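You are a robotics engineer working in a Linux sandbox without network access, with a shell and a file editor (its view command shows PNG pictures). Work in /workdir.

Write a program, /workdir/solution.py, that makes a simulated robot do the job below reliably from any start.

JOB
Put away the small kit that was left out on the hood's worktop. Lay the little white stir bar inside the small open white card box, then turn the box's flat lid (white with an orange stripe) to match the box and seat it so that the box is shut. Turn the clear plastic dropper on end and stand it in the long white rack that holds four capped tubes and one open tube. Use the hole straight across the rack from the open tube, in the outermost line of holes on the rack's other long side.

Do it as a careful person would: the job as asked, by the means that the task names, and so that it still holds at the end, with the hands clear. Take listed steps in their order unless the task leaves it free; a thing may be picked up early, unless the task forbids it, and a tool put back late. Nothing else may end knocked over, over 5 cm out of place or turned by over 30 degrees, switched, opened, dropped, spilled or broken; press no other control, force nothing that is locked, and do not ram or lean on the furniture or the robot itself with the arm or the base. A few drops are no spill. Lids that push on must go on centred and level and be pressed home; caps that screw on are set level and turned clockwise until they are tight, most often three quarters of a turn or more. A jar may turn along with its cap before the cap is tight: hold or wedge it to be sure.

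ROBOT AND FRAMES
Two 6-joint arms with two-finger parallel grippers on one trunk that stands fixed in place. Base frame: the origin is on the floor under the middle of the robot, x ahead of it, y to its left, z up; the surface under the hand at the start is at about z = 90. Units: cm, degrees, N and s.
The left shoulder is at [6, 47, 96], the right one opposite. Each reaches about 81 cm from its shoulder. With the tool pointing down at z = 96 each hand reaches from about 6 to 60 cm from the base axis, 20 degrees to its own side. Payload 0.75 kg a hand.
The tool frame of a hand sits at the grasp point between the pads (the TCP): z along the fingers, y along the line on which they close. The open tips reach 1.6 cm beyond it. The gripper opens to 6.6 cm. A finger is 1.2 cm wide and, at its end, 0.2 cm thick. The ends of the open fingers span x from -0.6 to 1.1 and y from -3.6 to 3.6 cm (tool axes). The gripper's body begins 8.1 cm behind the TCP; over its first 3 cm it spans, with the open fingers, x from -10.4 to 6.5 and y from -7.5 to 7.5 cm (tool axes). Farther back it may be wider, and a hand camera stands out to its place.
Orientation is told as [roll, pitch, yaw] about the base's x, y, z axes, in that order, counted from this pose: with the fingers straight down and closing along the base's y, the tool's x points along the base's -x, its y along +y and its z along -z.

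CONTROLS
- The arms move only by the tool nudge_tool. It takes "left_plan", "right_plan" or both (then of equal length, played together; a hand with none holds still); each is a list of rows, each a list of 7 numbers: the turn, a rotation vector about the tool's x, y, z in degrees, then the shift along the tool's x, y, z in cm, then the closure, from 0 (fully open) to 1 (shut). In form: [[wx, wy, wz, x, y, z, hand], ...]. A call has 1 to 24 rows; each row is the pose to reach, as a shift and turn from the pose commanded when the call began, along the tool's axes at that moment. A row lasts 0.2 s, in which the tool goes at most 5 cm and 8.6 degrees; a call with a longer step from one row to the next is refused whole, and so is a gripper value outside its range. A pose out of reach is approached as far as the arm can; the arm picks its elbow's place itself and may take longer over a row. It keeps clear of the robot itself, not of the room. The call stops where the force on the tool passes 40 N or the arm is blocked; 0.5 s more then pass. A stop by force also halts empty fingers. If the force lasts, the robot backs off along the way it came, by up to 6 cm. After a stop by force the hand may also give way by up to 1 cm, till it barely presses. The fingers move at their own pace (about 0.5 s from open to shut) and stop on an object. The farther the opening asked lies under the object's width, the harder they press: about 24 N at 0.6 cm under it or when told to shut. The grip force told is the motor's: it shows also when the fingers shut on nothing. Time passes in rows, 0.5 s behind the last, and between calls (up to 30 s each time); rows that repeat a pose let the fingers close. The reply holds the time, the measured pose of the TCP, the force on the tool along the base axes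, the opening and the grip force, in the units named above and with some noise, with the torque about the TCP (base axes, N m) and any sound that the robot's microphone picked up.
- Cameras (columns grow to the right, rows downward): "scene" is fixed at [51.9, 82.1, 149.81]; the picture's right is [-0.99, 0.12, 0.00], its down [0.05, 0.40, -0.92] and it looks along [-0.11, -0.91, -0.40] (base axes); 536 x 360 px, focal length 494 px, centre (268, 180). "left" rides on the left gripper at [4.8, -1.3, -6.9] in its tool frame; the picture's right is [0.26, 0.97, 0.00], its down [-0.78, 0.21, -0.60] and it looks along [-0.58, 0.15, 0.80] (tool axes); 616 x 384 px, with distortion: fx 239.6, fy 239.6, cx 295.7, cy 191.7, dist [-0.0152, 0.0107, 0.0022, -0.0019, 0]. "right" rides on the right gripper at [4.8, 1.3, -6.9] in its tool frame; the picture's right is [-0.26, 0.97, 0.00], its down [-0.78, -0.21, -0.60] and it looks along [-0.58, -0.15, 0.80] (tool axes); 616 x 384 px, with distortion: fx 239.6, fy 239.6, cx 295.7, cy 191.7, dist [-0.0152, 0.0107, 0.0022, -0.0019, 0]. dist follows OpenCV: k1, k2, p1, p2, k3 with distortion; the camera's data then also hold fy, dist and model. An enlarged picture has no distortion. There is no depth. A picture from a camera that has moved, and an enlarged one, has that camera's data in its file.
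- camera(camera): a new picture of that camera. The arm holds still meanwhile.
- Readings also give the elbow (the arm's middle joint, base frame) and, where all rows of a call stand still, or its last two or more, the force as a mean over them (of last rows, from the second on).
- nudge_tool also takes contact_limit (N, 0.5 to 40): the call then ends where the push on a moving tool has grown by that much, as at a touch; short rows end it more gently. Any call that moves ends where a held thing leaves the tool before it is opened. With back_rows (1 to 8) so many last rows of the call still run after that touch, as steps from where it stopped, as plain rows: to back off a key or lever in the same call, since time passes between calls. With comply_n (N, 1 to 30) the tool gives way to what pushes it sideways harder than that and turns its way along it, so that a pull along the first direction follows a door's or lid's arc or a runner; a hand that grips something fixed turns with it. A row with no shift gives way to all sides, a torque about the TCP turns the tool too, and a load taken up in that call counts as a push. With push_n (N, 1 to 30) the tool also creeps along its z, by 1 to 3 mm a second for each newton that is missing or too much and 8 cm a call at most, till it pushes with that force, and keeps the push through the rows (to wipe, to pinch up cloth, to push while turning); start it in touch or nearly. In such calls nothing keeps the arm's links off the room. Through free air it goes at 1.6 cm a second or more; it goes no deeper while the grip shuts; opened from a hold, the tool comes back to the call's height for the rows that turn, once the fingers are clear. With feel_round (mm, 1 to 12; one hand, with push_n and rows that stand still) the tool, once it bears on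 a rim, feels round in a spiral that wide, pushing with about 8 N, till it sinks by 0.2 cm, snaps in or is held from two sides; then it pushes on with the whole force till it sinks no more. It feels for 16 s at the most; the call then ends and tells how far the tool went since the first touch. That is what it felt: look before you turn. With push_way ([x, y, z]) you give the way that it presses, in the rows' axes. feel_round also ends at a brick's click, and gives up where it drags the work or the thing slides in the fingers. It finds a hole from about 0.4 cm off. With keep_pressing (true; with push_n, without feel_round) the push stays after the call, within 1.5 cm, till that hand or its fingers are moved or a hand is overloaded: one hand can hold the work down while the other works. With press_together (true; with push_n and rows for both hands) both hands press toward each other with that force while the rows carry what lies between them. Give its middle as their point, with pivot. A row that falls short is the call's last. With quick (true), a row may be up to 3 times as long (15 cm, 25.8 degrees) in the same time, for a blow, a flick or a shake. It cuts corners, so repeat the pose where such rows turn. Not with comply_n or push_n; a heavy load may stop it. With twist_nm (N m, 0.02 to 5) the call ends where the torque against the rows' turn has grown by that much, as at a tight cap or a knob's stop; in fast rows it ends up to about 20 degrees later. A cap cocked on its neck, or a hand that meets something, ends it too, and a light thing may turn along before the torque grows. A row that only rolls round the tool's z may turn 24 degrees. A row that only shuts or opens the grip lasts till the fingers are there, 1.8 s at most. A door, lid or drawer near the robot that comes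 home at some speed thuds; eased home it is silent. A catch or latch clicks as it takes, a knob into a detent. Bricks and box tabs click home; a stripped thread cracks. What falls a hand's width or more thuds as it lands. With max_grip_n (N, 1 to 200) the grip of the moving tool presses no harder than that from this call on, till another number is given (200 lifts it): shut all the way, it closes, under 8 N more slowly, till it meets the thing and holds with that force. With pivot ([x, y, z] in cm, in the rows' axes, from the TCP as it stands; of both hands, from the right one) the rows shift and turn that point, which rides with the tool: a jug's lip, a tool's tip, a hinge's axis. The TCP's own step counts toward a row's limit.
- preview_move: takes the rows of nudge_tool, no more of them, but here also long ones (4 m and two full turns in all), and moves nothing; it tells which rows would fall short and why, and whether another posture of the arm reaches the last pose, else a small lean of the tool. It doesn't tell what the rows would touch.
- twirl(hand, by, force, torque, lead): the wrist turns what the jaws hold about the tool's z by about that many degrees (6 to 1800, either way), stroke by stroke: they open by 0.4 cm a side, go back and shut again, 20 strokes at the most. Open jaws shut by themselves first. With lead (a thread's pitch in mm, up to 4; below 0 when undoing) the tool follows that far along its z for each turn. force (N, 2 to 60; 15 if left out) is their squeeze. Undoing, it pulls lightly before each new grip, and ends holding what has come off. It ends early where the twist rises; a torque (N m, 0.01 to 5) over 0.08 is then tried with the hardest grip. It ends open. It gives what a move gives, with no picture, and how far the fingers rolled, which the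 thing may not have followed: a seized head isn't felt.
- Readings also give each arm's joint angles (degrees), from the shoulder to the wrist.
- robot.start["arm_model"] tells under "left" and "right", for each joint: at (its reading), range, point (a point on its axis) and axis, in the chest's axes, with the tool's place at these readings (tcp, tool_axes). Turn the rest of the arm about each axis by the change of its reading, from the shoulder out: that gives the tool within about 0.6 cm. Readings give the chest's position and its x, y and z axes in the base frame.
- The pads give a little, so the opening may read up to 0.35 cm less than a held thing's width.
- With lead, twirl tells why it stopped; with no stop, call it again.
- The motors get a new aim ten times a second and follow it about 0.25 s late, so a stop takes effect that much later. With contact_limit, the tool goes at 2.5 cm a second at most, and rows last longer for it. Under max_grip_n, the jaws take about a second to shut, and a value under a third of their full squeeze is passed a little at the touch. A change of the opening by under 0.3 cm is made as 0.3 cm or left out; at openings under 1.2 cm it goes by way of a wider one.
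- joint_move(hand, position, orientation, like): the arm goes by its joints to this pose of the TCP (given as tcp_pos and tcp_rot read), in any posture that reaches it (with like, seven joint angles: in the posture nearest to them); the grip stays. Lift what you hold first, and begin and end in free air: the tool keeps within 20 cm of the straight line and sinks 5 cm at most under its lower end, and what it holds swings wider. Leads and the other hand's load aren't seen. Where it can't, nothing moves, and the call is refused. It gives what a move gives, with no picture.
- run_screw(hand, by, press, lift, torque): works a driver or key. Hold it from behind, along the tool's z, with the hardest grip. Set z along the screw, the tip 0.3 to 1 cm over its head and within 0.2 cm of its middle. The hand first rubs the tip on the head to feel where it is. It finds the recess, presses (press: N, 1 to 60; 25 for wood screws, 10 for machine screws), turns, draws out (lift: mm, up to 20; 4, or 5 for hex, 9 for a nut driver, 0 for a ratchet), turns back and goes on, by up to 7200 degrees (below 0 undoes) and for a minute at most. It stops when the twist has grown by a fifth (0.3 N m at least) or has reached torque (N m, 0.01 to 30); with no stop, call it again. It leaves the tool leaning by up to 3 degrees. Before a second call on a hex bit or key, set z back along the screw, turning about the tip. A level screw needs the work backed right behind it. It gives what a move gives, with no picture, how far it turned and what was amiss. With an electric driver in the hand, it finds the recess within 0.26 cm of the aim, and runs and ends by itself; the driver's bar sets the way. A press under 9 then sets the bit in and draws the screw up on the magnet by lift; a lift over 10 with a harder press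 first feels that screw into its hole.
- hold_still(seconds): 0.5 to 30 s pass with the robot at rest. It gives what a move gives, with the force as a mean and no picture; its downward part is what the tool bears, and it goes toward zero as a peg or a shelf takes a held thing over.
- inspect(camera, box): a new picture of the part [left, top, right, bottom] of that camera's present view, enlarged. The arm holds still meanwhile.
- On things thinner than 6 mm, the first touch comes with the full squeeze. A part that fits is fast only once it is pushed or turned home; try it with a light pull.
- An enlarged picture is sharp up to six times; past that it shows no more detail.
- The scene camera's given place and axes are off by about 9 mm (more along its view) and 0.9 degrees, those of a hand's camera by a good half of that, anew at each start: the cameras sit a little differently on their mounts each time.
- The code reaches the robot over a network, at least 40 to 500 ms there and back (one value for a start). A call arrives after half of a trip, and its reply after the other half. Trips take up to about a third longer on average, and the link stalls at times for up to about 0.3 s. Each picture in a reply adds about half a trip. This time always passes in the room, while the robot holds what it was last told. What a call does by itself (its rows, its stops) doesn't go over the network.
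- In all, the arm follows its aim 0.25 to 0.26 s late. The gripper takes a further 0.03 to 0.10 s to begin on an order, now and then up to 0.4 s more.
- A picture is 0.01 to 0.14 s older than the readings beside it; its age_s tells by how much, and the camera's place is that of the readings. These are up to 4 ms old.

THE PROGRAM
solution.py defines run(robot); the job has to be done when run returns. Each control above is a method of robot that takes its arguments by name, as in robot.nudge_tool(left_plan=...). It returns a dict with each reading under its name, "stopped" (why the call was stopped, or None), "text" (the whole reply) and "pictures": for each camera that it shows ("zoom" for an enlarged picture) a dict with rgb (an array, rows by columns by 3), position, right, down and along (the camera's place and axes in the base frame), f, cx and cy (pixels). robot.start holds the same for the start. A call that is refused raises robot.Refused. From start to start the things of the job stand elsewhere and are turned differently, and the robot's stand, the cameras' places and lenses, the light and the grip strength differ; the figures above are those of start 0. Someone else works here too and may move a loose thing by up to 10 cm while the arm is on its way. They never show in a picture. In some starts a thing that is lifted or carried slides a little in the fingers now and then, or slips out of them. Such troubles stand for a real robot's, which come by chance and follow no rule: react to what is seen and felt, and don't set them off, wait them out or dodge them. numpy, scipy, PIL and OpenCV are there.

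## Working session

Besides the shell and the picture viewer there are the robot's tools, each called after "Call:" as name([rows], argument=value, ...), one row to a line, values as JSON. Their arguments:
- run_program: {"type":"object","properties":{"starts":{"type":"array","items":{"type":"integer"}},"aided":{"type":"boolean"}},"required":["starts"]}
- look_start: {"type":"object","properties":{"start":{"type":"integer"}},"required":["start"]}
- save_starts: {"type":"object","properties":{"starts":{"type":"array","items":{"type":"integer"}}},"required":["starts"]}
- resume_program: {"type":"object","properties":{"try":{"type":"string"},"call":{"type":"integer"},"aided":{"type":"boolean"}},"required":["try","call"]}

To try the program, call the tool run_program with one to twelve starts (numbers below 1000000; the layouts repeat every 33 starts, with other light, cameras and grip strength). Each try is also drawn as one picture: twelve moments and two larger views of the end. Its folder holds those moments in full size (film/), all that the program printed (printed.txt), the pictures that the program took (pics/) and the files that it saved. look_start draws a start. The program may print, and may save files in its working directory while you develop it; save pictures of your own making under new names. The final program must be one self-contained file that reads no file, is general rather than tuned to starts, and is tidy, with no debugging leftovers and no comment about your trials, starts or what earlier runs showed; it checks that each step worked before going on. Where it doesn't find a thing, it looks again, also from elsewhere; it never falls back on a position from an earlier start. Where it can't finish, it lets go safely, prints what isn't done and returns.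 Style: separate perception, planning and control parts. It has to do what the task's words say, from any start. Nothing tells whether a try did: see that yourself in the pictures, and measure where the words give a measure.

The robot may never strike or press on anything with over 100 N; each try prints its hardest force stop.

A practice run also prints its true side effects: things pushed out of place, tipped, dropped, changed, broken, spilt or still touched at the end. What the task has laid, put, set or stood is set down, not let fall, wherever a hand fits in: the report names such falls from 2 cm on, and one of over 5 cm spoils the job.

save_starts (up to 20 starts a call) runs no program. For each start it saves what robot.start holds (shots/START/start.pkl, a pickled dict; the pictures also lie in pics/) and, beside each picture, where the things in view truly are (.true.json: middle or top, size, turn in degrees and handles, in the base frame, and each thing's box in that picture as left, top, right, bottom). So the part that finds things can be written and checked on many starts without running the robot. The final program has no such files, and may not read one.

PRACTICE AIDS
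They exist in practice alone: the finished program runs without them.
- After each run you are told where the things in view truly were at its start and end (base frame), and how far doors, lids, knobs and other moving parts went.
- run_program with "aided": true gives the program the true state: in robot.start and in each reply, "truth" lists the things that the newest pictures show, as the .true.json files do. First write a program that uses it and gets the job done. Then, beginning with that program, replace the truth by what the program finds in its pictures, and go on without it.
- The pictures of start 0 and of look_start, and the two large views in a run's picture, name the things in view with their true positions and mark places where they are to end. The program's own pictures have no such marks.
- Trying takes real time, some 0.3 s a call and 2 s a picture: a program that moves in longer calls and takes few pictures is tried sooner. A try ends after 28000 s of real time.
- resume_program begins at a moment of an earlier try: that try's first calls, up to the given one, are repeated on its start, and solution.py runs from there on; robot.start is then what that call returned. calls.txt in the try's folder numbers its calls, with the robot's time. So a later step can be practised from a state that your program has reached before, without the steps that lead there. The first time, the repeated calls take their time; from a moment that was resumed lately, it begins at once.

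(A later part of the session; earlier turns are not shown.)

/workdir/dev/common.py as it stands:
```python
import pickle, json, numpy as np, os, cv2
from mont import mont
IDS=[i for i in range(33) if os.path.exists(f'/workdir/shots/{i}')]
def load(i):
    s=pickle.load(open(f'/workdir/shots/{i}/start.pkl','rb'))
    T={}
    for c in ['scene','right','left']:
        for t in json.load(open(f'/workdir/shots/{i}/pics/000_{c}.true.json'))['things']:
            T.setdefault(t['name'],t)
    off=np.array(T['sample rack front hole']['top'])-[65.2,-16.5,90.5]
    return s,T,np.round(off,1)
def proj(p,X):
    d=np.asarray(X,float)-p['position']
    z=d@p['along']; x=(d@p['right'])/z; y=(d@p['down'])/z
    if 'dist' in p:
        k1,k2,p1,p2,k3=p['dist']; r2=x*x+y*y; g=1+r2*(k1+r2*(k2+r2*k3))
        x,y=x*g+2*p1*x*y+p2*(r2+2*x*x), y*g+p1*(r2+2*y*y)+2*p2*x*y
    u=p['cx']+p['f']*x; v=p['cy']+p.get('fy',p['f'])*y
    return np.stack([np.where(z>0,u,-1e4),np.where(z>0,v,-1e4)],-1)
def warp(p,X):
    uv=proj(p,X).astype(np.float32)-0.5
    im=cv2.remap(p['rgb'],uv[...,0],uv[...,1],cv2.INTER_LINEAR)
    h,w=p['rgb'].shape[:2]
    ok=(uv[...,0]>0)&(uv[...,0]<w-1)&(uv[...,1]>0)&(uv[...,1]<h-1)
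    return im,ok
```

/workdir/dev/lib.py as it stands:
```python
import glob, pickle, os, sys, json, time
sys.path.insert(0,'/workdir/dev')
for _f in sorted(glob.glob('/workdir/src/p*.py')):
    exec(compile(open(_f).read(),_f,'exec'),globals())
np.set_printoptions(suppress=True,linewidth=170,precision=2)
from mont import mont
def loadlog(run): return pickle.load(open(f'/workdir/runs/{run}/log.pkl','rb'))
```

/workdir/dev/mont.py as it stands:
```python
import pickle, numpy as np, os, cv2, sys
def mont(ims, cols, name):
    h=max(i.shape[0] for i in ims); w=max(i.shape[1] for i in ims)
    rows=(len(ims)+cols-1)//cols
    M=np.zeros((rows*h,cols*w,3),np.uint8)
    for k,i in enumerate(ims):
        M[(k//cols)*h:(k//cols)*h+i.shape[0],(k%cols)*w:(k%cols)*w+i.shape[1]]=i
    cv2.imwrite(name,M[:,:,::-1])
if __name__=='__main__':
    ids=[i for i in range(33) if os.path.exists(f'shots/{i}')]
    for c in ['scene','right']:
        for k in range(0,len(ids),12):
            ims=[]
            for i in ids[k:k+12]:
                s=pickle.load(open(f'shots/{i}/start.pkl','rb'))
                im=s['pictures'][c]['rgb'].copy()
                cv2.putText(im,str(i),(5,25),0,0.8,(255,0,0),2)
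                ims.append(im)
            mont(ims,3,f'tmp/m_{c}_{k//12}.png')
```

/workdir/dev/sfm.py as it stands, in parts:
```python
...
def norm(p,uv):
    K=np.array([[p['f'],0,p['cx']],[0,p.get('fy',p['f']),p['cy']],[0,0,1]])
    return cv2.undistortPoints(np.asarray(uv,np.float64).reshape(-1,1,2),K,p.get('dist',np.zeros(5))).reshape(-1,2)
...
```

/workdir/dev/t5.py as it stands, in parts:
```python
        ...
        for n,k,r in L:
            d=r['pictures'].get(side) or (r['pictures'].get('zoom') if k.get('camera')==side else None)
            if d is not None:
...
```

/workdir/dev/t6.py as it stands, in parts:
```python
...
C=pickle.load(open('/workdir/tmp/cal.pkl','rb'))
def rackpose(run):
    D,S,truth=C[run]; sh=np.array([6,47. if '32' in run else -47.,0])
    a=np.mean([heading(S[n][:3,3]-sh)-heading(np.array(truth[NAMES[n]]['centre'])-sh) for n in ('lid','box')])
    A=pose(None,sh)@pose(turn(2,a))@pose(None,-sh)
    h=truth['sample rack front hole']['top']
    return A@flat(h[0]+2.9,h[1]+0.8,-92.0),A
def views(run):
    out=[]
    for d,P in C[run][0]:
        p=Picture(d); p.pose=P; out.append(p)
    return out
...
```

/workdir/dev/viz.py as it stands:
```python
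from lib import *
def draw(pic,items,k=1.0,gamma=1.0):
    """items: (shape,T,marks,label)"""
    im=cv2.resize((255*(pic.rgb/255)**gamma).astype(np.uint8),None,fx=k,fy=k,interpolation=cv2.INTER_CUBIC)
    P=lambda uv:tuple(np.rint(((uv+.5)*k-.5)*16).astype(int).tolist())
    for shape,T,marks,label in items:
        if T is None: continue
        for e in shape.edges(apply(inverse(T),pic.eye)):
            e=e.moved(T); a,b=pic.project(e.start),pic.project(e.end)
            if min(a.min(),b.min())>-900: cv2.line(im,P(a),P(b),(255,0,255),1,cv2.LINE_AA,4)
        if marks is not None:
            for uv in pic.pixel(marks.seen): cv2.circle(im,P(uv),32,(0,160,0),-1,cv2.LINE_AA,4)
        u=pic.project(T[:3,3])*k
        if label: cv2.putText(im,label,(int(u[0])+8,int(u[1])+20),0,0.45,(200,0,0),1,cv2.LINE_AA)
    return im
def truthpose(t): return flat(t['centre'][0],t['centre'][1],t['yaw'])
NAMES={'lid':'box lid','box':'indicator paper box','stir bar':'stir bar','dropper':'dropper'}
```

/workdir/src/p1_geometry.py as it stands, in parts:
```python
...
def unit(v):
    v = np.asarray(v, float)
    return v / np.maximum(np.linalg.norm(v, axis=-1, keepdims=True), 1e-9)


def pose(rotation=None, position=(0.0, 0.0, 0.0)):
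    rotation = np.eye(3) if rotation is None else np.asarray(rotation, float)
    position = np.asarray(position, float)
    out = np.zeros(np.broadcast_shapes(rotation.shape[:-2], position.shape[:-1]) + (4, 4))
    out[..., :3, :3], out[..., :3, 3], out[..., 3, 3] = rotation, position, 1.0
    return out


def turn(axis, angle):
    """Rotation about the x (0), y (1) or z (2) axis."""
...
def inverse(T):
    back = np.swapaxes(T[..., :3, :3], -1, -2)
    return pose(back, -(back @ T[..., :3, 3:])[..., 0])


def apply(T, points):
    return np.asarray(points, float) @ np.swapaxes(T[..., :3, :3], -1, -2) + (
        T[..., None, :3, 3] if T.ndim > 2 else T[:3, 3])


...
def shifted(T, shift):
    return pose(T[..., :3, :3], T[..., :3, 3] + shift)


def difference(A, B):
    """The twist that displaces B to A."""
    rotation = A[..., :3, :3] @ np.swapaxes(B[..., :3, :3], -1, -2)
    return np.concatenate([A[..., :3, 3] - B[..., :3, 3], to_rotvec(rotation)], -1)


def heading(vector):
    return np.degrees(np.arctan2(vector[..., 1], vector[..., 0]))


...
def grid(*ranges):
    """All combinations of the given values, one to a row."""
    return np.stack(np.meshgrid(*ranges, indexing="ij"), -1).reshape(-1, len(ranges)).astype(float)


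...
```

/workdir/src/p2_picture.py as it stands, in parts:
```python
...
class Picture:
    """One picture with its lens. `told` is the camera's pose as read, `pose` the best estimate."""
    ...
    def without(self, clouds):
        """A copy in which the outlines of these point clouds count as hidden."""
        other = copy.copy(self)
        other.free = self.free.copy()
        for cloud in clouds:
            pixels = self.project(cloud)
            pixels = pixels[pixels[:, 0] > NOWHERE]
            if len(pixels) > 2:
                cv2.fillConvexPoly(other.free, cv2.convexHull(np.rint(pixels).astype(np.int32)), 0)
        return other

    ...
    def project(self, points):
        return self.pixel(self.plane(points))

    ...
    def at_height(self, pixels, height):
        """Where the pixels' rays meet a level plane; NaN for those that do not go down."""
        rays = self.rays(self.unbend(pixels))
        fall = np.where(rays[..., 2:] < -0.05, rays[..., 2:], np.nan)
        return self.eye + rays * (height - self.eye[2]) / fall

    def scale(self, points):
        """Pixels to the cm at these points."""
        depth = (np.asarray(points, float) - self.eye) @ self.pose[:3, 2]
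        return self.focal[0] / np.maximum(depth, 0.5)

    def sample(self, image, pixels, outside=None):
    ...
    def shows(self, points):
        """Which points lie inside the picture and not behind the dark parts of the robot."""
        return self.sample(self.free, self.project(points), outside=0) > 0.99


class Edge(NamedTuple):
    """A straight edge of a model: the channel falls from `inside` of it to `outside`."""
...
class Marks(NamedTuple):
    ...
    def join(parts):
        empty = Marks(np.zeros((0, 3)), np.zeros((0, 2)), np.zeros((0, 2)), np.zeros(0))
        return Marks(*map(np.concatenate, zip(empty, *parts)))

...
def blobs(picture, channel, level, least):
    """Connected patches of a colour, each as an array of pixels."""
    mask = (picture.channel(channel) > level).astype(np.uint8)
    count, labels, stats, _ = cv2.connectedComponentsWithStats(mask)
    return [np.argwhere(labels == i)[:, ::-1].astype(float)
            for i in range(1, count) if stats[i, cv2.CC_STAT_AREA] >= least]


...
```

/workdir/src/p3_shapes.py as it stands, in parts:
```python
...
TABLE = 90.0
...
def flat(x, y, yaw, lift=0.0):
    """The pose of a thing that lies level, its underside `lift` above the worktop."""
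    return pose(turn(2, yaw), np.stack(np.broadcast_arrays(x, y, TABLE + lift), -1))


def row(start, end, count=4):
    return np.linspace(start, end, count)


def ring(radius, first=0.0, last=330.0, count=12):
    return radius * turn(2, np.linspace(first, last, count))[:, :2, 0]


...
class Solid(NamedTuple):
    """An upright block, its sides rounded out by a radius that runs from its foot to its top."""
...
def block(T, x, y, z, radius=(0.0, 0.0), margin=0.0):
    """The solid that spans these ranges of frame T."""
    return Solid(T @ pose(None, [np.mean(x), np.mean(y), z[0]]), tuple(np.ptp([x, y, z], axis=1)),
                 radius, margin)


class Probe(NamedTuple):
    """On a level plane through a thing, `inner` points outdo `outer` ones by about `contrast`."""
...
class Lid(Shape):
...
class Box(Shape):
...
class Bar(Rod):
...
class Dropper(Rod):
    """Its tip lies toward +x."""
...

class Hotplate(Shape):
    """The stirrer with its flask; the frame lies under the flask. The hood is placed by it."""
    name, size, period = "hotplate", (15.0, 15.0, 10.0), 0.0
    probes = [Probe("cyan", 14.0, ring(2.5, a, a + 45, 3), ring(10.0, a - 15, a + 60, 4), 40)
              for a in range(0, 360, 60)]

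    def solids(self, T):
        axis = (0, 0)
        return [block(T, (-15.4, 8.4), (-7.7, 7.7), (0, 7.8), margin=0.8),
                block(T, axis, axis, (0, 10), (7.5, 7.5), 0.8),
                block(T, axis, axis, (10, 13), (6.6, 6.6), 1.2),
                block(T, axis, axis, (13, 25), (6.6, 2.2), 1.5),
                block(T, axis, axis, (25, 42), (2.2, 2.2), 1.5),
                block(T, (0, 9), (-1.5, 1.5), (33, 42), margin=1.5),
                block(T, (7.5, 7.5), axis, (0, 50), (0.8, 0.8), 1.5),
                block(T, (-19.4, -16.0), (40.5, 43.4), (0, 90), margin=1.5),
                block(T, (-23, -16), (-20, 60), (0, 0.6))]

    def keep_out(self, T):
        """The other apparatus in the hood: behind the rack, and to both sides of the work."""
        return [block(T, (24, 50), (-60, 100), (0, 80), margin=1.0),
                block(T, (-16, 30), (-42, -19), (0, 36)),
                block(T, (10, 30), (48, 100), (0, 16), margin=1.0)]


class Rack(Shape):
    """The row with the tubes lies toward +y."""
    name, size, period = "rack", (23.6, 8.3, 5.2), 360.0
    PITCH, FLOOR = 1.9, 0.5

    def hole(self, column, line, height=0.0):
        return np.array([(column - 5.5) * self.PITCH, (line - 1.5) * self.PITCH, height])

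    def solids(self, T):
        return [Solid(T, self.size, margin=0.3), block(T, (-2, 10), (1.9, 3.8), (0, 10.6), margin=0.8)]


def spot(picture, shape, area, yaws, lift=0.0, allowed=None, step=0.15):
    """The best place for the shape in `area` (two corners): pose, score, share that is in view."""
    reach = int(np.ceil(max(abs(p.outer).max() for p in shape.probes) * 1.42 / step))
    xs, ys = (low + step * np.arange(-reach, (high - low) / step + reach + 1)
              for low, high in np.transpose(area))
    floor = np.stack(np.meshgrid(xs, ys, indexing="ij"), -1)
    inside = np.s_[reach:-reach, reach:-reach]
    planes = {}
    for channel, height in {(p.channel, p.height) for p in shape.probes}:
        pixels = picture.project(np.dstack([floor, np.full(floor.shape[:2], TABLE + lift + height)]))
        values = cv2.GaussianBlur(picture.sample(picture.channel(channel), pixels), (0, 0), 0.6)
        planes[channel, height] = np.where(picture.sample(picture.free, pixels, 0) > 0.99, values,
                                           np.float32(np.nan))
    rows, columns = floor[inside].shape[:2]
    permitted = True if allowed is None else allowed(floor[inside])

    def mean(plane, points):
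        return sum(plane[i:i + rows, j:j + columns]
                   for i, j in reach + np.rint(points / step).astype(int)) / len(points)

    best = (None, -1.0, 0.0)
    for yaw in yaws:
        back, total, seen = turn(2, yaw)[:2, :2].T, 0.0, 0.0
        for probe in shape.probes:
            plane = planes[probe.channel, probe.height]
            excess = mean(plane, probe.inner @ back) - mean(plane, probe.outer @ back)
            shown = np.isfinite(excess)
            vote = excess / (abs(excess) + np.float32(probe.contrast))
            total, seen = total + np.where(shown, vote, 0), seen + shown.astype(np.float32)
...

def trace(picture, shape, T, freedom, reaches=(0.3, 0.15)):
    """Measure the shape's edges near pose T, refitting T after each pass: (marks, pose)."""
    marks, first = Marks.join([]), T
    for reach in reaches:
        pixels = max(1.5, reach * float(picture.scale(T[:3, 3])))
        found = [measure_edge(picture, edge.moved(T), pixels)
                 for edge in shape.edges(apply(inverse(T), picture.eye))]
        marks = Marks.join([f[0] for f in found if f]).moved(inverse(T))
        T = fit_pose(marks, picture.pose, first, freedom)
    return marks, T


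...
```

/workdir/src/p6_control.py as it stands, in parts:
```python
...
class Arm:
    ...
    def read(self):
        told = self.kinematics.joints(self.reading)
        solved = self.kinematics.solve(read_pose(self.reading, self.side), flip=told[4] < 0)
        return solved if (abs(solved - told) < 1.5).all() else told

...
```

View /workdir/tmp/a.png

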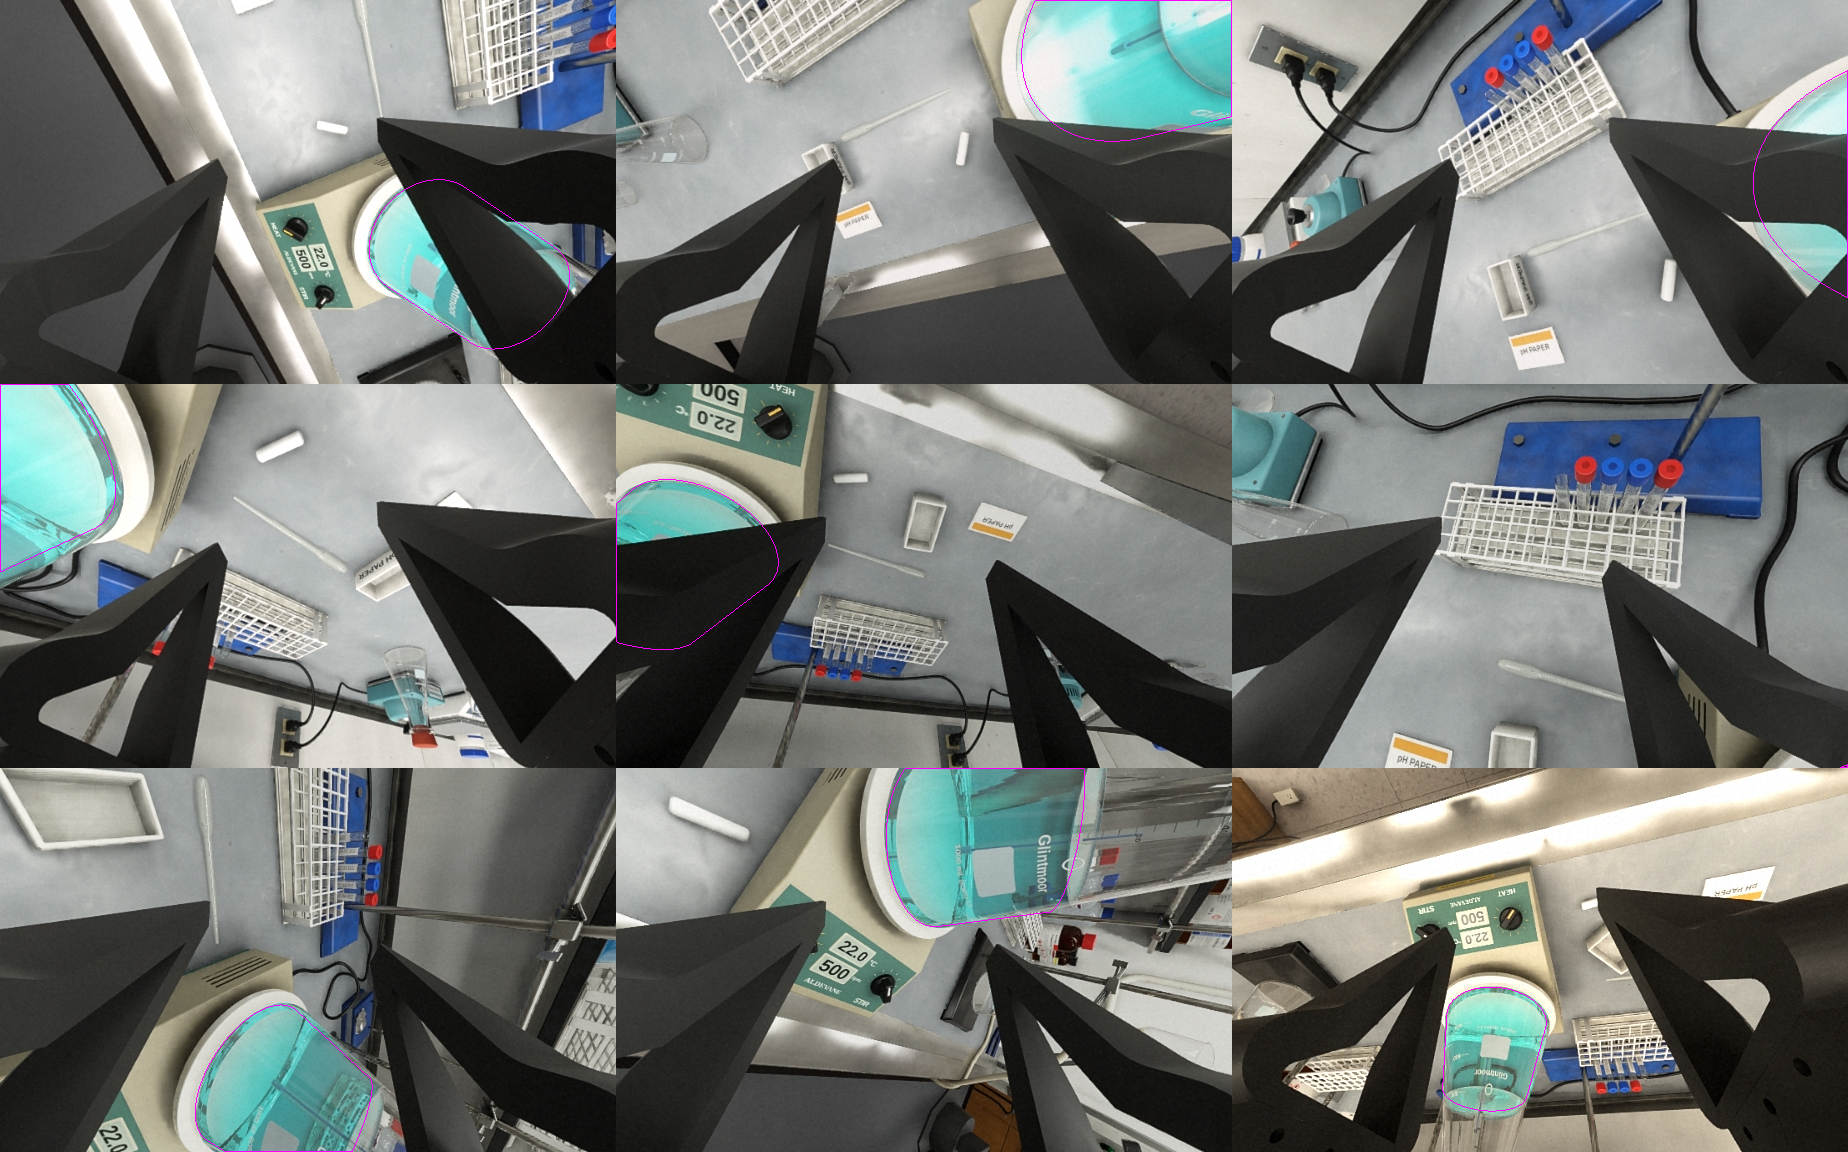

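View /workdir/tmp/b.png

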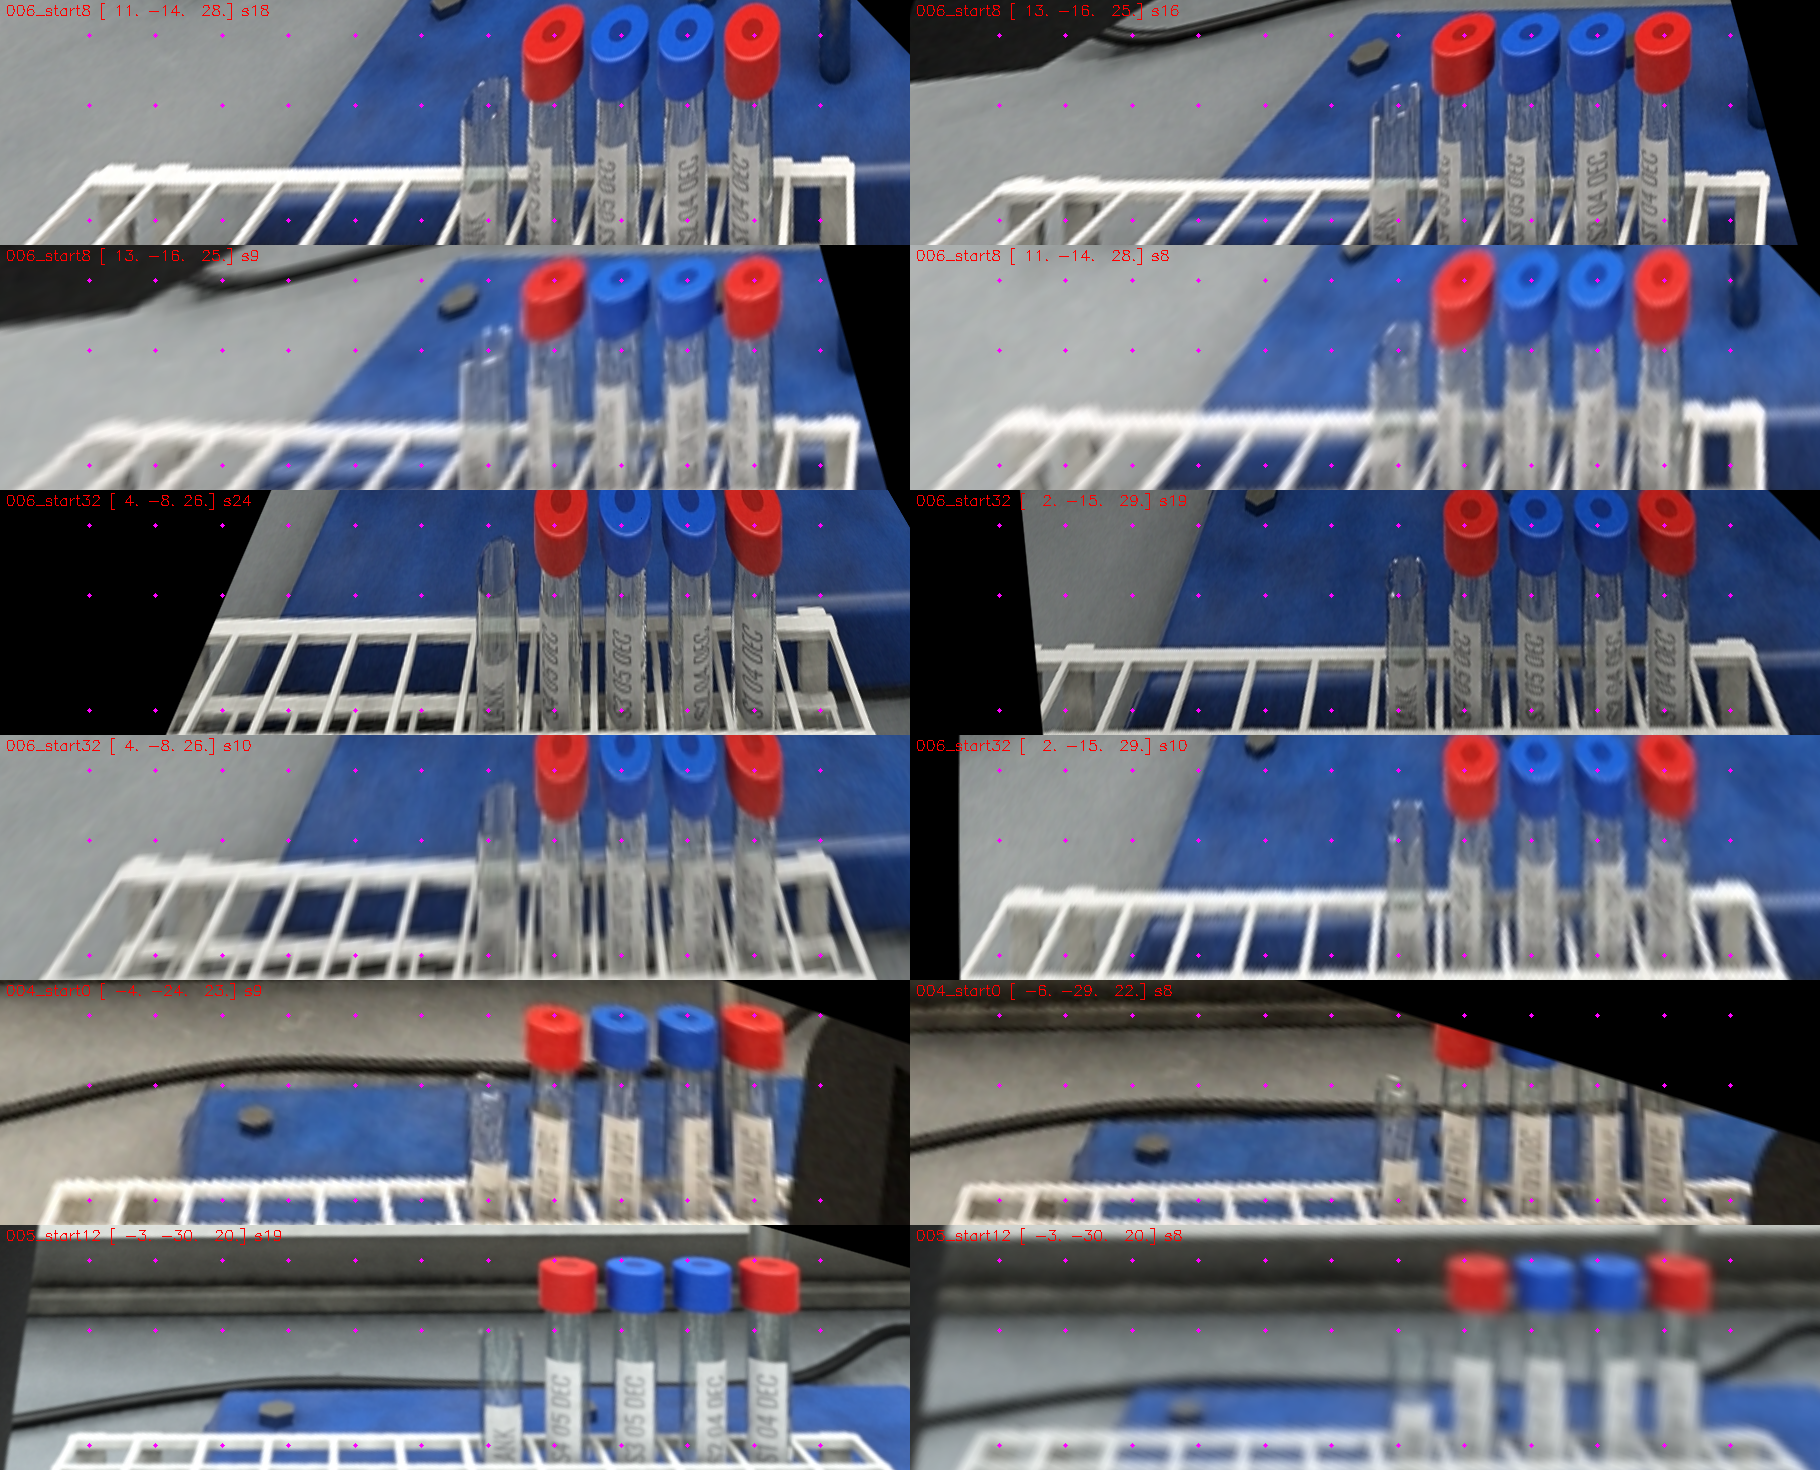

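```bash
cd /workdir && df -h . | tail -1 && python - <<'E'
import re
p='src/p3_shapes.py'; s=open(p).read()
a=s.index('class Hotplate(Shape):'); b=s.index('def trace(picture')
new='''class Rack(Shape):
    """The line of holes with the tubes lies toward +y."""
    name, size, period = "rack", (23.6, 8.3, 5.2), 360.0
    PITCH, FLOOR, CAPS = 1.9, 0.5, {7: "red", 8: "blue", 9: "blue", 10: "red"}

    def __init__(self):
        self.probes, self.wires = [], []
        for column, colour in self.CAPS.items():
            cap = self.hole(column, 3)[:2]
            for first in (0, 180):
                outer = cap + ring(1.6, first + 20, first + 160, 4)
                if colour == "blue":
                    outer = np.array([self.hole(c, 3)[:2] for c in (7, 10)])
                self.probes.append(Probe(colour, 9.9, cap + ring(0.55, first, first + 135, 4), outer, 60))
        top = self.size[2] - 0.05
        for column in np.arange(2.5, 10):
            self.wires.append(Edge(self.hole(column, -0.4, top), self.hole(column, 2.4, top), X,
                                   slack=0.05, ridge=0.3))
        for line, first in grid([-0.5, 0.5, 1.5, 2.5], [2.5, 6.0]):
            self.wires.append(Edge(self.hole(first, line, top), self.hole(first + 3.5, line, top), Y,
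                                   slack=0.07, ridge=0.3))
        for wire in self.wires[::2] + self.wires[9::2]:
            line, beside = row(wire.start, wire.end, 5)[:, :2], 0.45 * wire.outward[:2]
            self.probes.append(Probe("bright", top, line, np.r_[line - beside, line + beside], 20))

    def hole(self, column, line, height=0.0):
        return np.array([(column - 5.5) * self.PITCH, (line - 1.5) * self.PITCH, height])

    def edges(self, eye):
        return self.wires

    def corners(self):
        return np.r_[grid([-6, 10], [-4.2, 4.2], [5.2]), grid([0, 10], [3.8], [10.6])]

    def solids(self, T):
        return [Solid(T, self.size, margin=0.3), block(T, (-2, 10), (1.9, 3.8), (0, 10.6), margin=0.8)]

    def tubes(self, picture, T):
        """For each uncapped hole in the tubes' line, how much a pale upright band stands in it."""
        found = {}
        for column in set(range(12)) - set(self.CAPS):
            axis = apply(T, row(self.hole(column, 3, 5.4), self.hole(column, 3, 8.2), 12))
            across = unit(np.cross(UP, picture.eye - axis[0]))
            points = axis + np.array([-0.9, -0.3, 0, 0.3, 0.9])[:, None, None] * across
            if picture.shows(points).all():
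                pale = picture.sample(picture.channel("pale"), picture.project(points))
                excess = pale[1:4].mean(0) - pale[[0, 4]].min(0)
                flank = abs(pale[0] - pale[4]) / 2
                found[column] = np.mean(np.tanh((excess - flank) / 30))
        return found


class Hood:
    """The hood's fixtures, placed by the flask of cyan liquid that stands on the hotplate."""
    WORK = np.array([[-15.0, 7.0], [15.0, 46.0]])
    LIQUID = np.concatenate([np.c_[ring(radius, 0, 350, 36), np.full(36, height)]
                             for radius, height in [(6.3, 10.3), (4.3, 18.7)]])

    def __init__(self, T, doubt):
        self.pose, self.doubt = T, doubt

    @classmethod
    def likeness(cls, picture, T):
        """The area (cm2) of the flask's outline that is cyan, less the area that is not."""
        pixels = picture.project(apply(T, cls.LIQUID))
        if pixels.min() <= NOWHERE:
            return 0.0
        inside = np.zeros_like(picture.free, np.uint8)
        cv2.fillConvexPoly(inside, cv2.convexHull(np.rint(16 * pixels).astype(np.int32)), 1, shift=4)
        inside = (inside > 0) & (picture.free > 0)
        votes = np.clip((picture.channel("cyan")[inside] - 15) / 12, -0.7, 1)
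        return votes.sum() / picture.scale(T[:3, 3] + 14 * UP) ** 2

    @classmethod
    def find(cls, pictures, doubt, near=None):
        """The hood as these pictures show it, or None."""
        def support(T):
            return sum(cls.likeness(picture, T) for picture in pictures)

        starts = [] if near is None else [near]
        for picture in pictures if near is None else []:
            for blob in blobs(picture, "cyan", 30, 200):
                x, y, _ = picture.at_height(blob.mean(0), TABLE + 14)
                starts += [flat(x, y, 0.0)] if 25 < x < 75 and abs(y) < 80 else []
        fits = []
        for T in starts:
            for step in (3, 3, 1.5, 1.5, 0.7, 0.7, 0.3, 0.3):
                T = max(shifted(T, step * grid([0, -1, 1], [0, -1, 1], [0])), key=support)
            fits.append(T)
        best = max(fits, key=support, default=None)
        return cls(best, doubt) if fits and support(best) > 30 else None

    def area(self):
        return self.pose[:2, 3] + self.WORK

    def blanket(self, far, height):
        """A layer over the work area that stands for things not yet found."""
        return block(self.pose, (self.WORK[0, 0], far), self.WORK[:, 1], (0, height))

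    def fixtures(self):
        """Hotplate, flask, thermometer and stand, then the hood's post and its sill."""
        T, axis = self.pose, (0, 0)
        return [block(T, (-15.1, 8.7), (-7.9, 7.5), (0, 7.8), margin=0.8),
                block(T, axis, axis, (0, 10), (7.6, 7.6), 0.8),
                block(T, axis, axis, (10, 13), (6.6, 6.6), 1.2),
                block(T, axis, axis, (13, 25), (6.6, 2.2), 1.5),
                block(T, axis, axis, (25, 42), (2.2, 2.2), 1.5),
                block(T, (0, 9), (-1.5, 1.5), (33, 42), margin=1.5),
                block(T, (7.5, 7.5), axis, (0, 50), (0.8, 0.8), 1.5),
                block(T, (-19.4, -16.0), (40.5, 43.4), (0, 90), margin=1.5),
                block(T, (-23, -16), (-20, 60), (0, 0.6))]

    def solids(self):
        """The fixtures, and the other apparatus behind the rack and to both sides of the work."""
        T = self.pose
        others = [block(T, (24, 50), (-60, 100), (0, 80), margin=1.0),
                  block(T, (-16, 30), (-42, -19), (0, 36)),
                  block(T, (10, 30), (48, 100), (0, 16), margin=1.0)]
        return [s._replace(margin=s.margin + self.doubt) for s in self.fixtures() + others]


LID, BOX, BAR, DROPPER, RACK = Lid(), Box(), Bar(), Dropper(), Rack()


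def spot(picture, shape, area, yaws, lift=0.0, handicap=None, least=0.8, step=0.15):
    """The best place for the shape in `area` (two corners): pose, score, share that is in view.

    Where less than the share `least` of the shape is in view, the score falls in proportion.
    """
    reach = int(np.ceil(max(np.linalg.norm(p.outer, axis=1).max() for p in shape.probes) / step)) + 1
    xs, ys = (low + step * np.arange(-reach, (high - low) / step + reach + 1)
              for low, high in np.transpose(area))
    floor = np.stack(np.meshgrid(xs, ys, indexing="ij"), -1)
    inside = np.s_[reach:-reach, reach:-reach]
    planes = {}
    for channel, height in {(p.channel, p.height) for p in shape.probes}:
        pixels = picture.project(np.dstack([floor, np.full(floor.shape[:2], TABLE + lift + height)]))
        values = cv2.GaussianBlur(picture.sample(picture.channel(channel), pixels), (0, 0), 0.6)
        planes[channel, height] = np.where(picture.sample(picture.free, pixels, 0) > 0.99, values,
                                           np.float32(np.nan))
    rows, columns = floor[inside].shape[:2]
    handicap = 0.0 if handicap is None else handicap(floor[inside])

    def mean(plane, points):
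        return sum(plane[i:i + rows, j:j + columns]
                   for i, j in reach + np.rint(points / step).astype(int)) / len(points)

    best = (None, -np.inf, 0.0)
    for yaw in yaws:
        back, total, seen = turn(2, yaw)[:2, :2].T, 0.0, 0.0
        for probe in shape.probes:
            plane = planes[probe.channel, probe.height]
            excess = mean(plane, probe.inner @ back) - mean(plane, probe.outer @ back)
            shown = np.isfinite(excess)
            vote = excess / (abs(excess) + np.float32(probe.contrast))
            total, seen = total + np.where(shown, vote, 0), seen + shown.astype(np.float32)
        score = total / np.maximum(seen, least * len(shape.probes)) - handicap
        i = np.unravel_index(score.argmax(), score.shape)
        if score[i] > best[1]:
            best = (flat(*floor[inside][i], yaw, lift), float(score[i]), seen[i] / len(shape.probes))
    return best


'''
s=s[:a]+new+s[b:]
open(p,'w').write(s)
E
cd dev && cat > t8.py <<'E'
from viz import *
from common import load, IDS
for i in IDS:
    s,T,off=load(i); P={k:Picture(v) for k,v in s['pictures'].items()}; t0=time.time()
    H=Hood.find(list(P.values()),3); true=np.array([50.1,-36.4])+off[:2]
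    out=f'{i:2d} {time.time()-t0:.1f}s '
    if H: out+=f"{(H.pose[:2,3]-true).round(1)} "+' '.join(f'{k} {Hood.likeness(p,H.pose):.0f}' for k,p in P.items())
    for k,p in P.items():
        h=Hood.find([p],3); out+=f" | {k} {None if h is None else (h.pose[:2,3]-true).round(1)}"
    print(out)
E
python t8.py
cat > t9.py <<'E'
from t6 import *
for run in C:
    T,A=rackpose(run); V=views(run); h=C[run][2]['sample rack front hole']['top']; H=A@flat(h[0]-65.2+50.1,h[1]+16.5-36.4,0)
    hd=Hood.find([p for p in V if p.focal[0]<260],1,shifted(H,[2,-2,0])); print(run,'hood',None if hd is None else (hd.pose[:2,3]-H[:2,3]))
    for p in V:
        if p.shows(apply(T,RACK.corners())).mean()<.7: continue
        t0=time.time(); c=H[:2,3]
        P,sc,seen=spot(p,RACK,[c+[5,7],c+[26,40]],np.arange(0,360,4.),step=.2); t1=time.time()-t0
        c=P[:2,3]; P2,sc2,seen=spot(p,RACK,[c-1,c+1],heading(P[:,0])+np.arange(-6,6.1,1))
        m,P3=trace(p,RACK,P2,[.3,.3,.05,.3,.3,2],(.3,.15)); tb=RACK.tubes(p,P3); o=sorted(tb,key=tb.get)[::-1]
        print(f' s{p.scale(T[:3,3]+5*UP):3.0f}',apply(inverse(T),p.eye).round(0),f'{t1:.1f}s {sc:.2f} {sc2:.2f} {seen:.1f}',difference(P,T)[[0,1,5]],difference(P3,T)[[0,1,5]],len(m.sigma),[(k,round(float(tb[k]),2)) for k in o[:2]])
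E
python t9.py
```

```text
/dev/vda        252G  1.8G   80G   3% /
 0 0.3s [-1.7  0.7] scene 48 right 75 left 0 | scene [-2.  -3.5] | right [-1.5  1.1] | left None
 1 0.2s [-3.2 -0.1] scene 66 right 59 left 0 | scene [-3.9 -0.8] | right [-1.1  1.8] | left None
 2 0.2s [-1.1 -1.1] scene 123 right 70 left 0 | scene [-1.3 -1.8] | right [0.4 1.5] | left None
 3 0.2s [0.2 1.1] scene 83 right 120 left 0 | scene [-0.1  0.8] | right [0.4 1.2] | left None
 4 0.1s [-0.3 -0.1] scene 117 right 90 left 0 | scene [-1.  -1.5] | right [-0.8  0.5] | left None
 5 0.1s [ 0.  -0.3] scene 102 right 123 left 0 | scene [0.  0.8] | right [ 0.3 -0.6] | left None
 6 0.3s [-0.6 -0.3] scene 105 right 43 left 0 | scene [-1.4 -2.7] | right [ 4.6 -0.2] | left None
 7 0.1s [ 0.1 -0.4] scene 14 right 105 left 0 | scene None | right [-0.3 -0. ] | left None
 8 0.2s [-1.2  0.1] scene 112 right 69 left 0 | scene [-1.   0.1] | right [-1.5  0.1] | left None
 9 0.2s [ 2.  -2.7] scene 71 right 92 left 0 | scene [ 2.5 -3.3] | right [ 1.  -2.2] | left None
10 0.1s [0.3 1.6] scene 108 right 122 left 0 | scene [-0.8  0.2] | right [1.1 1.3] | left None
11 0.2s [ 0.4 -0.2] scene 120 right 52 left 0 | scene [ 0.4 -0.5] | right [ 0.2 -0.1] | left None
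12 0.3s [0.8 1.8] scene 118 right 118 left 0 | scene [-0.   1.1] | right [2.4 1.8] | left None
13 0.2s [-0.2  1.2] scene 77 right 29 left 0 | scene [-0.   5.4] | right [ 2.8 -1.2] | left None
14 0.1s [-2.6 -0.5] scene 128 right 0 left 0 | scene [-2.6 -0.5] | right None | left None
15 0.2s [-1.2  0.4] scene 6 right 76 left 0 | scene [24.7 57.6] | right [-1.3  0.5] | left None
16 0.4s [ 1.1 -1.5] scene 15 right 96 left 0 | scene [25.1 57. ] | right [ 0.6 -1.2] | left None
17 0.1s [-1.4  1. ] scene 104 right 84 left 0 | scene [-2.  2.] | right [ 2.1 -0.3] | left None
18 0.1s [-0.3  1.5] scene 132 right 0 left 0 | scene [-0.3  1.6] | right None | left None
19 0.2s [0.7 0.9] scene 127 right 125 left 0 | scene [0.9 1.6] | right [-1.1  1.3] | left None
20 0.1s [0.1 0.2] scene 39 right 33 left 0 | scene [0.3 0.7] | right [-1.   0.8] | left None
21 0.2s [ 1.8 -1.6] scene 14 right 81 left 0 | scene [20.5 68.4] | right [ 2.8 -2.1] | left None
22 0.3s [0.7 0. ] scene 134 right 88 left 0 | scene [ 1.1 -0.1] | right [-1.7  1. ] | left None
23 0.2s [ 0.9 -1.5] scene 113 right 127 left 0 | scene [ 0.9 -1.9] | right [-0.1 -0.4] | left None
24 0.2s [-0.2  0.8] scene 24 right 40 left 0 | scene [24.2 57.4] | right [-1.3  0.1] | left None
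25 0.2s [ 1.9 -1.5] scene 101 right 103 left 0 | scene [2.3 1.7] | right [ 3.5 -2.8] | left None
26 0.2s [0.1 1.4] scene 111 right 58 left 0 | scene [0.  2.1] | right [0.2 0.3] | left None
27 0.2s [0.6 0.4] scene 110 right 129 left 0 | scene [0.6 0.1] | right [-0.4  1. ] | left [14.5 59.3]
29 0.4s [ 1.6 -0. ] scene 115 right 123 left 0 | scene [-0.2 -1.5] | right [2.3 0.3] | left None
30 0.2s [-0.9  0.6] scene -56 right 104 left 0 | scene [20.7 60.1] | right [-0.9  0.6] | left None
31 0.3s [ 0.2 -1.1] scene 109 right 53 left 0 | scene [ 0.4 -2.3] | right [-1.   0.1] | left None
32 0.2s [0.6 1. ] scene 109 right 0 left 12 | scene [0.9 1.2] | right None | left [-1.6 -1.3]
006_start8 hood [-1.4  2.5]
 s  7 [  1. -32.  27.] 0.2s 0.59 0.60 0.7 [0.11 0.18 0.24] [0.11 0.16 0.57] 32 [(6, 0.74), (3, 0.16)]
 s  9 [ 13. -16.  25.] 0.2s 0.70 0.72 1.0 [0.11 0.18 0.24] [0.1  0.08 0.45] 32 [(6, 0.58), (3, 0.08)]
 s 16 [ 13. -16.  25.] 0.2s 0.68 0.76 0.8 [0.31 0.18 0.24] [0.12 0.1  0.63] 32 [(6, 0.49), (3, 0.06)]
 s  8 [ 11. -14.  28.] 0.2s 0.67 0.69 1.0 [0.11 0.18 0.24] [0.11 0.11 0.51] 32 [(6, 0.66), (3, 0.46)]
 s 18 [ 11. -14.  28.] 0.2s 0.72 0.74 0.8 [ 0.11 -0.02  0.24] [0.13 0.12 0.58] 32 [(6, 0.48), (3, 0.42)]
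006_start32 hood [ 0.1 -0.1]
 s  6 [  7. -35.  31.] 0.2s 0.63 0.66 1.0 [ 0.62 -0.26 -1.15] [ 0.51 -0.24 -0.04] 32 [(6, 0.7), (11, 0.63)]
 s 10 [ 4. -8. 26.] 0.2s 0.65 0.70 0.9 [ 0.42 -0.06 -1.15] [ 0.52 -0.18  0.14] 32 [(6, 0.72), (11, 0.16)]
 s 24 [ 4. -8. 26.] 0.2s 0.68 0.75 0.9 [ 0.62 -0.06 -1.15] [ 0.51 -0.16  0.13] 32 []
 s 10 [  2. -15.  29.] 0.2s 0.70 0.75 1.0 [ 0.62 -0.26 -1.15] [ 0.46 -0.23  0.13] 32 [(6, 0.55), (2, 0.53)]
 s 19 [  2. -15.  29.] 0.2s 0.70 0.76 0.9 [ 0.42 -0.26 -1.15] [ 0.43 -0.23  0.04] 32 [(2, 0.43), (6, 0.3)]
 s 10 [ -0. -21.  21.] 0.2s 0.63 0.68 0.8 [ 0.62 -0.26  2.85] [ 0.66 -0.3  -0.13] 28 [(11, 0.02)]
004_start0 hood [ 0.9 -1.2]
 s  6 [ -3. -36.  29.] 0.2s 0.67 0.69 1.0 [0.01 0.06 0.51] [-0.06 -0.02  0.66] 32 [(6, 0.9), (1, 0.45)]
 s  8 [ -4. -29.  16.] 0.2s 0.59 0.61 0.8 [ 0.41 -0.14  0.51] [ 0.11 -0.08  0.38] 32 []
 s 10 [ -4. -25.  15.] 0.2s 0.68 0.71 0.8 [ 0.41 -0.14  0.51] [ 0.11 -0.17  0.29] 32 []
 s  8 [ -4. -30.  16.] 0.2s 0.61 0.63 0.8 [ 0.41 -0.14  0.51] [ 0.08 -0.07  0.54] 32 []
 s  7 [ -2. -29.  29.] 0.2s 0.69 0.72 1.0 [-0.19  0.06  0.51] [-0.12  0.03  0.8 ] 32 [(6, 0.88), (11, 0.12)]
 s  7 [ -2. -29.  29.] 0.2s 0.69 0.71 0.9 [0.01 0.06 0.51] [-0.1   0.03  0.79] 32 [(6, 0.92), (1, 0.12)]
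 s  7 [ -2. -29.  28.] 0.2s 0.69 0.71 1.0 [0.01 0.06 0.51] [-0.09  0.    0.78] 32 [(6, 0.94), (1, 0.13)]
005_start12 hood [0.5 0.2]
 s  6 [  2. -35.  26.] 0.2s 0.63 0.65 1.0 [-0.39 -0.28 -0.58] [-0.34 -0.35  0.07] 32 [(6, 0.9), (2, 0.55)]
 s  8 [ -3. -30.  16.] 0.2s 0.60 0.61 0.9 [-0.39 -0.28 -0.58] [-0.31 -0.33  0.09] 32 []
 s  7 [ -4. -29.  18.] 0.2s 0.54 0.57 0.8 [-0.19 -0.28 -0.58] [-0.25 -0.31  0.03] 32 [(6, 0.4), (3, -0.3)]
005_start15 hood [0.5 0.2]
 s  8 [ -3. -29.  16.] 0.2s 0.60 0.61 0.8 [-0.08  0.35  0.79] [0.03 0.27 0.74] 32 []
 s  8 [ -5. -28.  16.] 0.2s 0.58 0.59 0.8 [-0.28  0.35  0.79] [-0.06  0.31  0.78] 32 []
```

```bash
cd /workdir && python - <<'E'
p='src/p3_shapes.py'; s=open(p).read()
s=s.replace('''            if picture.shows(points).all():
                pale = picture.sample(picture.channel("pale"), picture.project(points))
                excess = pale[1:4].mean(0) - pale[[0, 4]].min(0)
                flank = abs(pale[0] - pale[4]) / 2
                found[column] = np.mean(np.tanh((excess - flank) / 30))
''','''            if across @ T[:3, 0] > 0.8 and picture.shows(points).all():
                pale = picture.sample(picture.channel("pale"), picture.project(points))
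                flanks = [i for i, side in [(0, -1), (4, 1)] if column + side not in self.CAPS]
                found[column] = np.mean(np.tanh((pale[1:4].mean(0) - pale[flanks].max(0)) / 30))
''')
s=s.replace('''        if pixels.min() <= NOWHERE:
            return 0.0
''','''        pixels = pixels[pixels[:, 0] > NOWHERE]
        if len(pixels) < 3:
            return 0.0
''')
s=s.replace("if 25 < x < 75 and","if 25 < x < 65 and")
open(p,'w').write(s)
E
cd dev; python t9.py | cut -c1-24,84-; python t8.py | cut -c1-60 | awk '{printf "%s | ", $0; if(NR%3==0) print ""}'
```

```text
006_start8 hood [0.1 0.2
 s  7 [  1. -32.  27.] 0 0.69), (3, -0.03)]
 s  9 [ 13. -16.  25.] 0 0.5), (5, -0.55)]
 s 16 [ 13. -16.  25.] 0 0.49), (5, -0.5)]
 s  8 [ 11. -14.  28.] 0 0.33), (11, -0.38)]
 s 18 [ 11. -14.  28.] 0(6, 0.17), (5, -0.44)]
006_start32 hood [ 0.1 -
 s  6 [  7. -35.  31.] 02 [(11, 0.7), (6, 0.56)]
 s 10 [ 4. -8. 26.] 0.2s(6, 0.22), (11, 0.21)]
 s 24 [ 4. -8. 26.] 0.2s]
 s 10 [  2. -15.  29.] 02 [(6, 0.35), (0, 0.07)]
 s 19 [  2. -15.  29.] 02 [(6, 0.17), (1, -0.21)]
 s 10 [ -0. -21.  21.] 08 [(11, 0.2)]
004_start0 hood [ 0.1 -0
 s  6 [ -3. -36.  29.] 0(6, 0.82), (11, 0.45)]
 s  8 [ -4. -29.  16.] 02 []
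 s 10 [ -4. -25.  15.] 02 []
 s  8 [ -4. -30.  16.] 02 []
 s  7 [ -2. -29.  29.] 02 [(6, 0.81), (11, 0.34)]
 s  7 [ -2. -29.  29.] 0(6, 0.83), (0, -0.16)]
 s  7 [ -2. -29.  28.] 0(6, 0.84), (11, 0.37)]
005_start12 hood [-0.2 -
 s  6 [  2. -35.  26.] 02 [(11, 0.85), (6, 0.81)]
 s  8 [ -3. -30.  16.] 02 []
 s  7 [ -4. -29.  18.] 02 [(6, 0.38), (3, -0.47)]
005_start15 hood [0.2 0.
 s  8 [ -3. -29.  16.] 0]
 s  8 [ -5. -28.  16.] 02 []
 0 0.2s [-1.7  0.7] scene 48 right 75 left 0 | scene [-2.  - |  1 0.1s [-3.2 -0.1] scene 66 right 59 left 0 | scene [-3.9 - |  2 0.2s [-1.1 -1.1] scene 123 right 70 left 0 | scene [-1.3  | 
 3 0.2s [0.2 1.1] scene 83 right 120 left 0 | scene [-0.1  0 |  4 0.1s [-0.3 -0.1] scene 117 right 90 left 0 | scene [-1.   |  5 0.2s [ 0.  -0.3] scene 102 right 123 left 0 | scene [0.   | 
 6 0.3s [-0.6 -0.3] scene 105 right 43 left 0 | scene [-1.4  |  7 0.1s [ 0.1 -0.4] scene 14 right 105 left 0 | scene None | |  8 0.2s [-1.2  0.1] scene 112 right 69 left 0 | scene [-1.   | 
 9 0.2s [ 2.  -2.7] scene 71 right 92 left 0 | scene [ 2.5 - | 10 0.1s [0.3 1.6] scene 108 right 122 left 0 | scene [-0.8   | 11 0.2s [ 0.4 -0.2] scene 120 right 52 left 0 | scene [ 0.4  | 
12 0.4s [0.8 1.8] scene 118 right 118 left -1 | scene [-0.   | 13 0.1s [-0.2  1.2] scene 77 right 29 left 0 | scene [-0.    | 14 0.1s [-2.6 -0.5] scene 128 right 0 left 0 | scene [-2.6 - | 
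15 0.1s [-1.2  0.4] scene 6 right 76 left 0 | scene None | r | 16 0.3s [ 1.1 -1.5] scene 15 right 96 left 0 | scene None |  | 17 0.1s [-1.4  1. ] scene 104 right 84 left 0 | scene [-2.   | 
18 0.1s [-0.3  1.3] scene 131 right 0 left -1 | scene [-0.3  | 19 0.2s [0.7 0.9] scene 127 right 125 left 0 | scene [0.9 1. | 20 0.1s [0.1 0.2] scene 39 right 33 left 0 | scene [0.3 0.7] | 
21 0.1s [ 1.8 -1.6] scene 14 right 81 left 0 | scene None |  | 22 0.3s [0.7 0. ] scene 134 right 88 left 0 | scene [ 1.1 -0 | 23 0.1s [ 0.9 -1.5] scene 113 right 127 left 0 | scene [ 0.9 | 
24 0.1s [-0.2  0.8] scene 24 right 40 left 0 | scene None |  | 25 0.2s [ 1.9 -1.5] scene 101 right 103 left 0 | scene [2.3  | 26 0.1s [0.1 1.4] scene 111 right 58 left 0 | scene [0.  2.1 | 
27 0.3s [0.6 0.4] scene 110 right 129 left -0 | scene [0.6 0 | 29 0.2s [ 1.6 -0. ] scene 115 right 123 left -0 | scene [-0. | 30 0.1s [-0.9  0.6] scene -56 right 104 left 0 | scene None  | 
31 0.2s [ 0.2 -1.1] scene 109 right 53 left 0 | scene [ 0.4  | 32 0.2s [0.6 1. ] scene 109 right 0 left 12 | scene [0.9 1.2 | 
```

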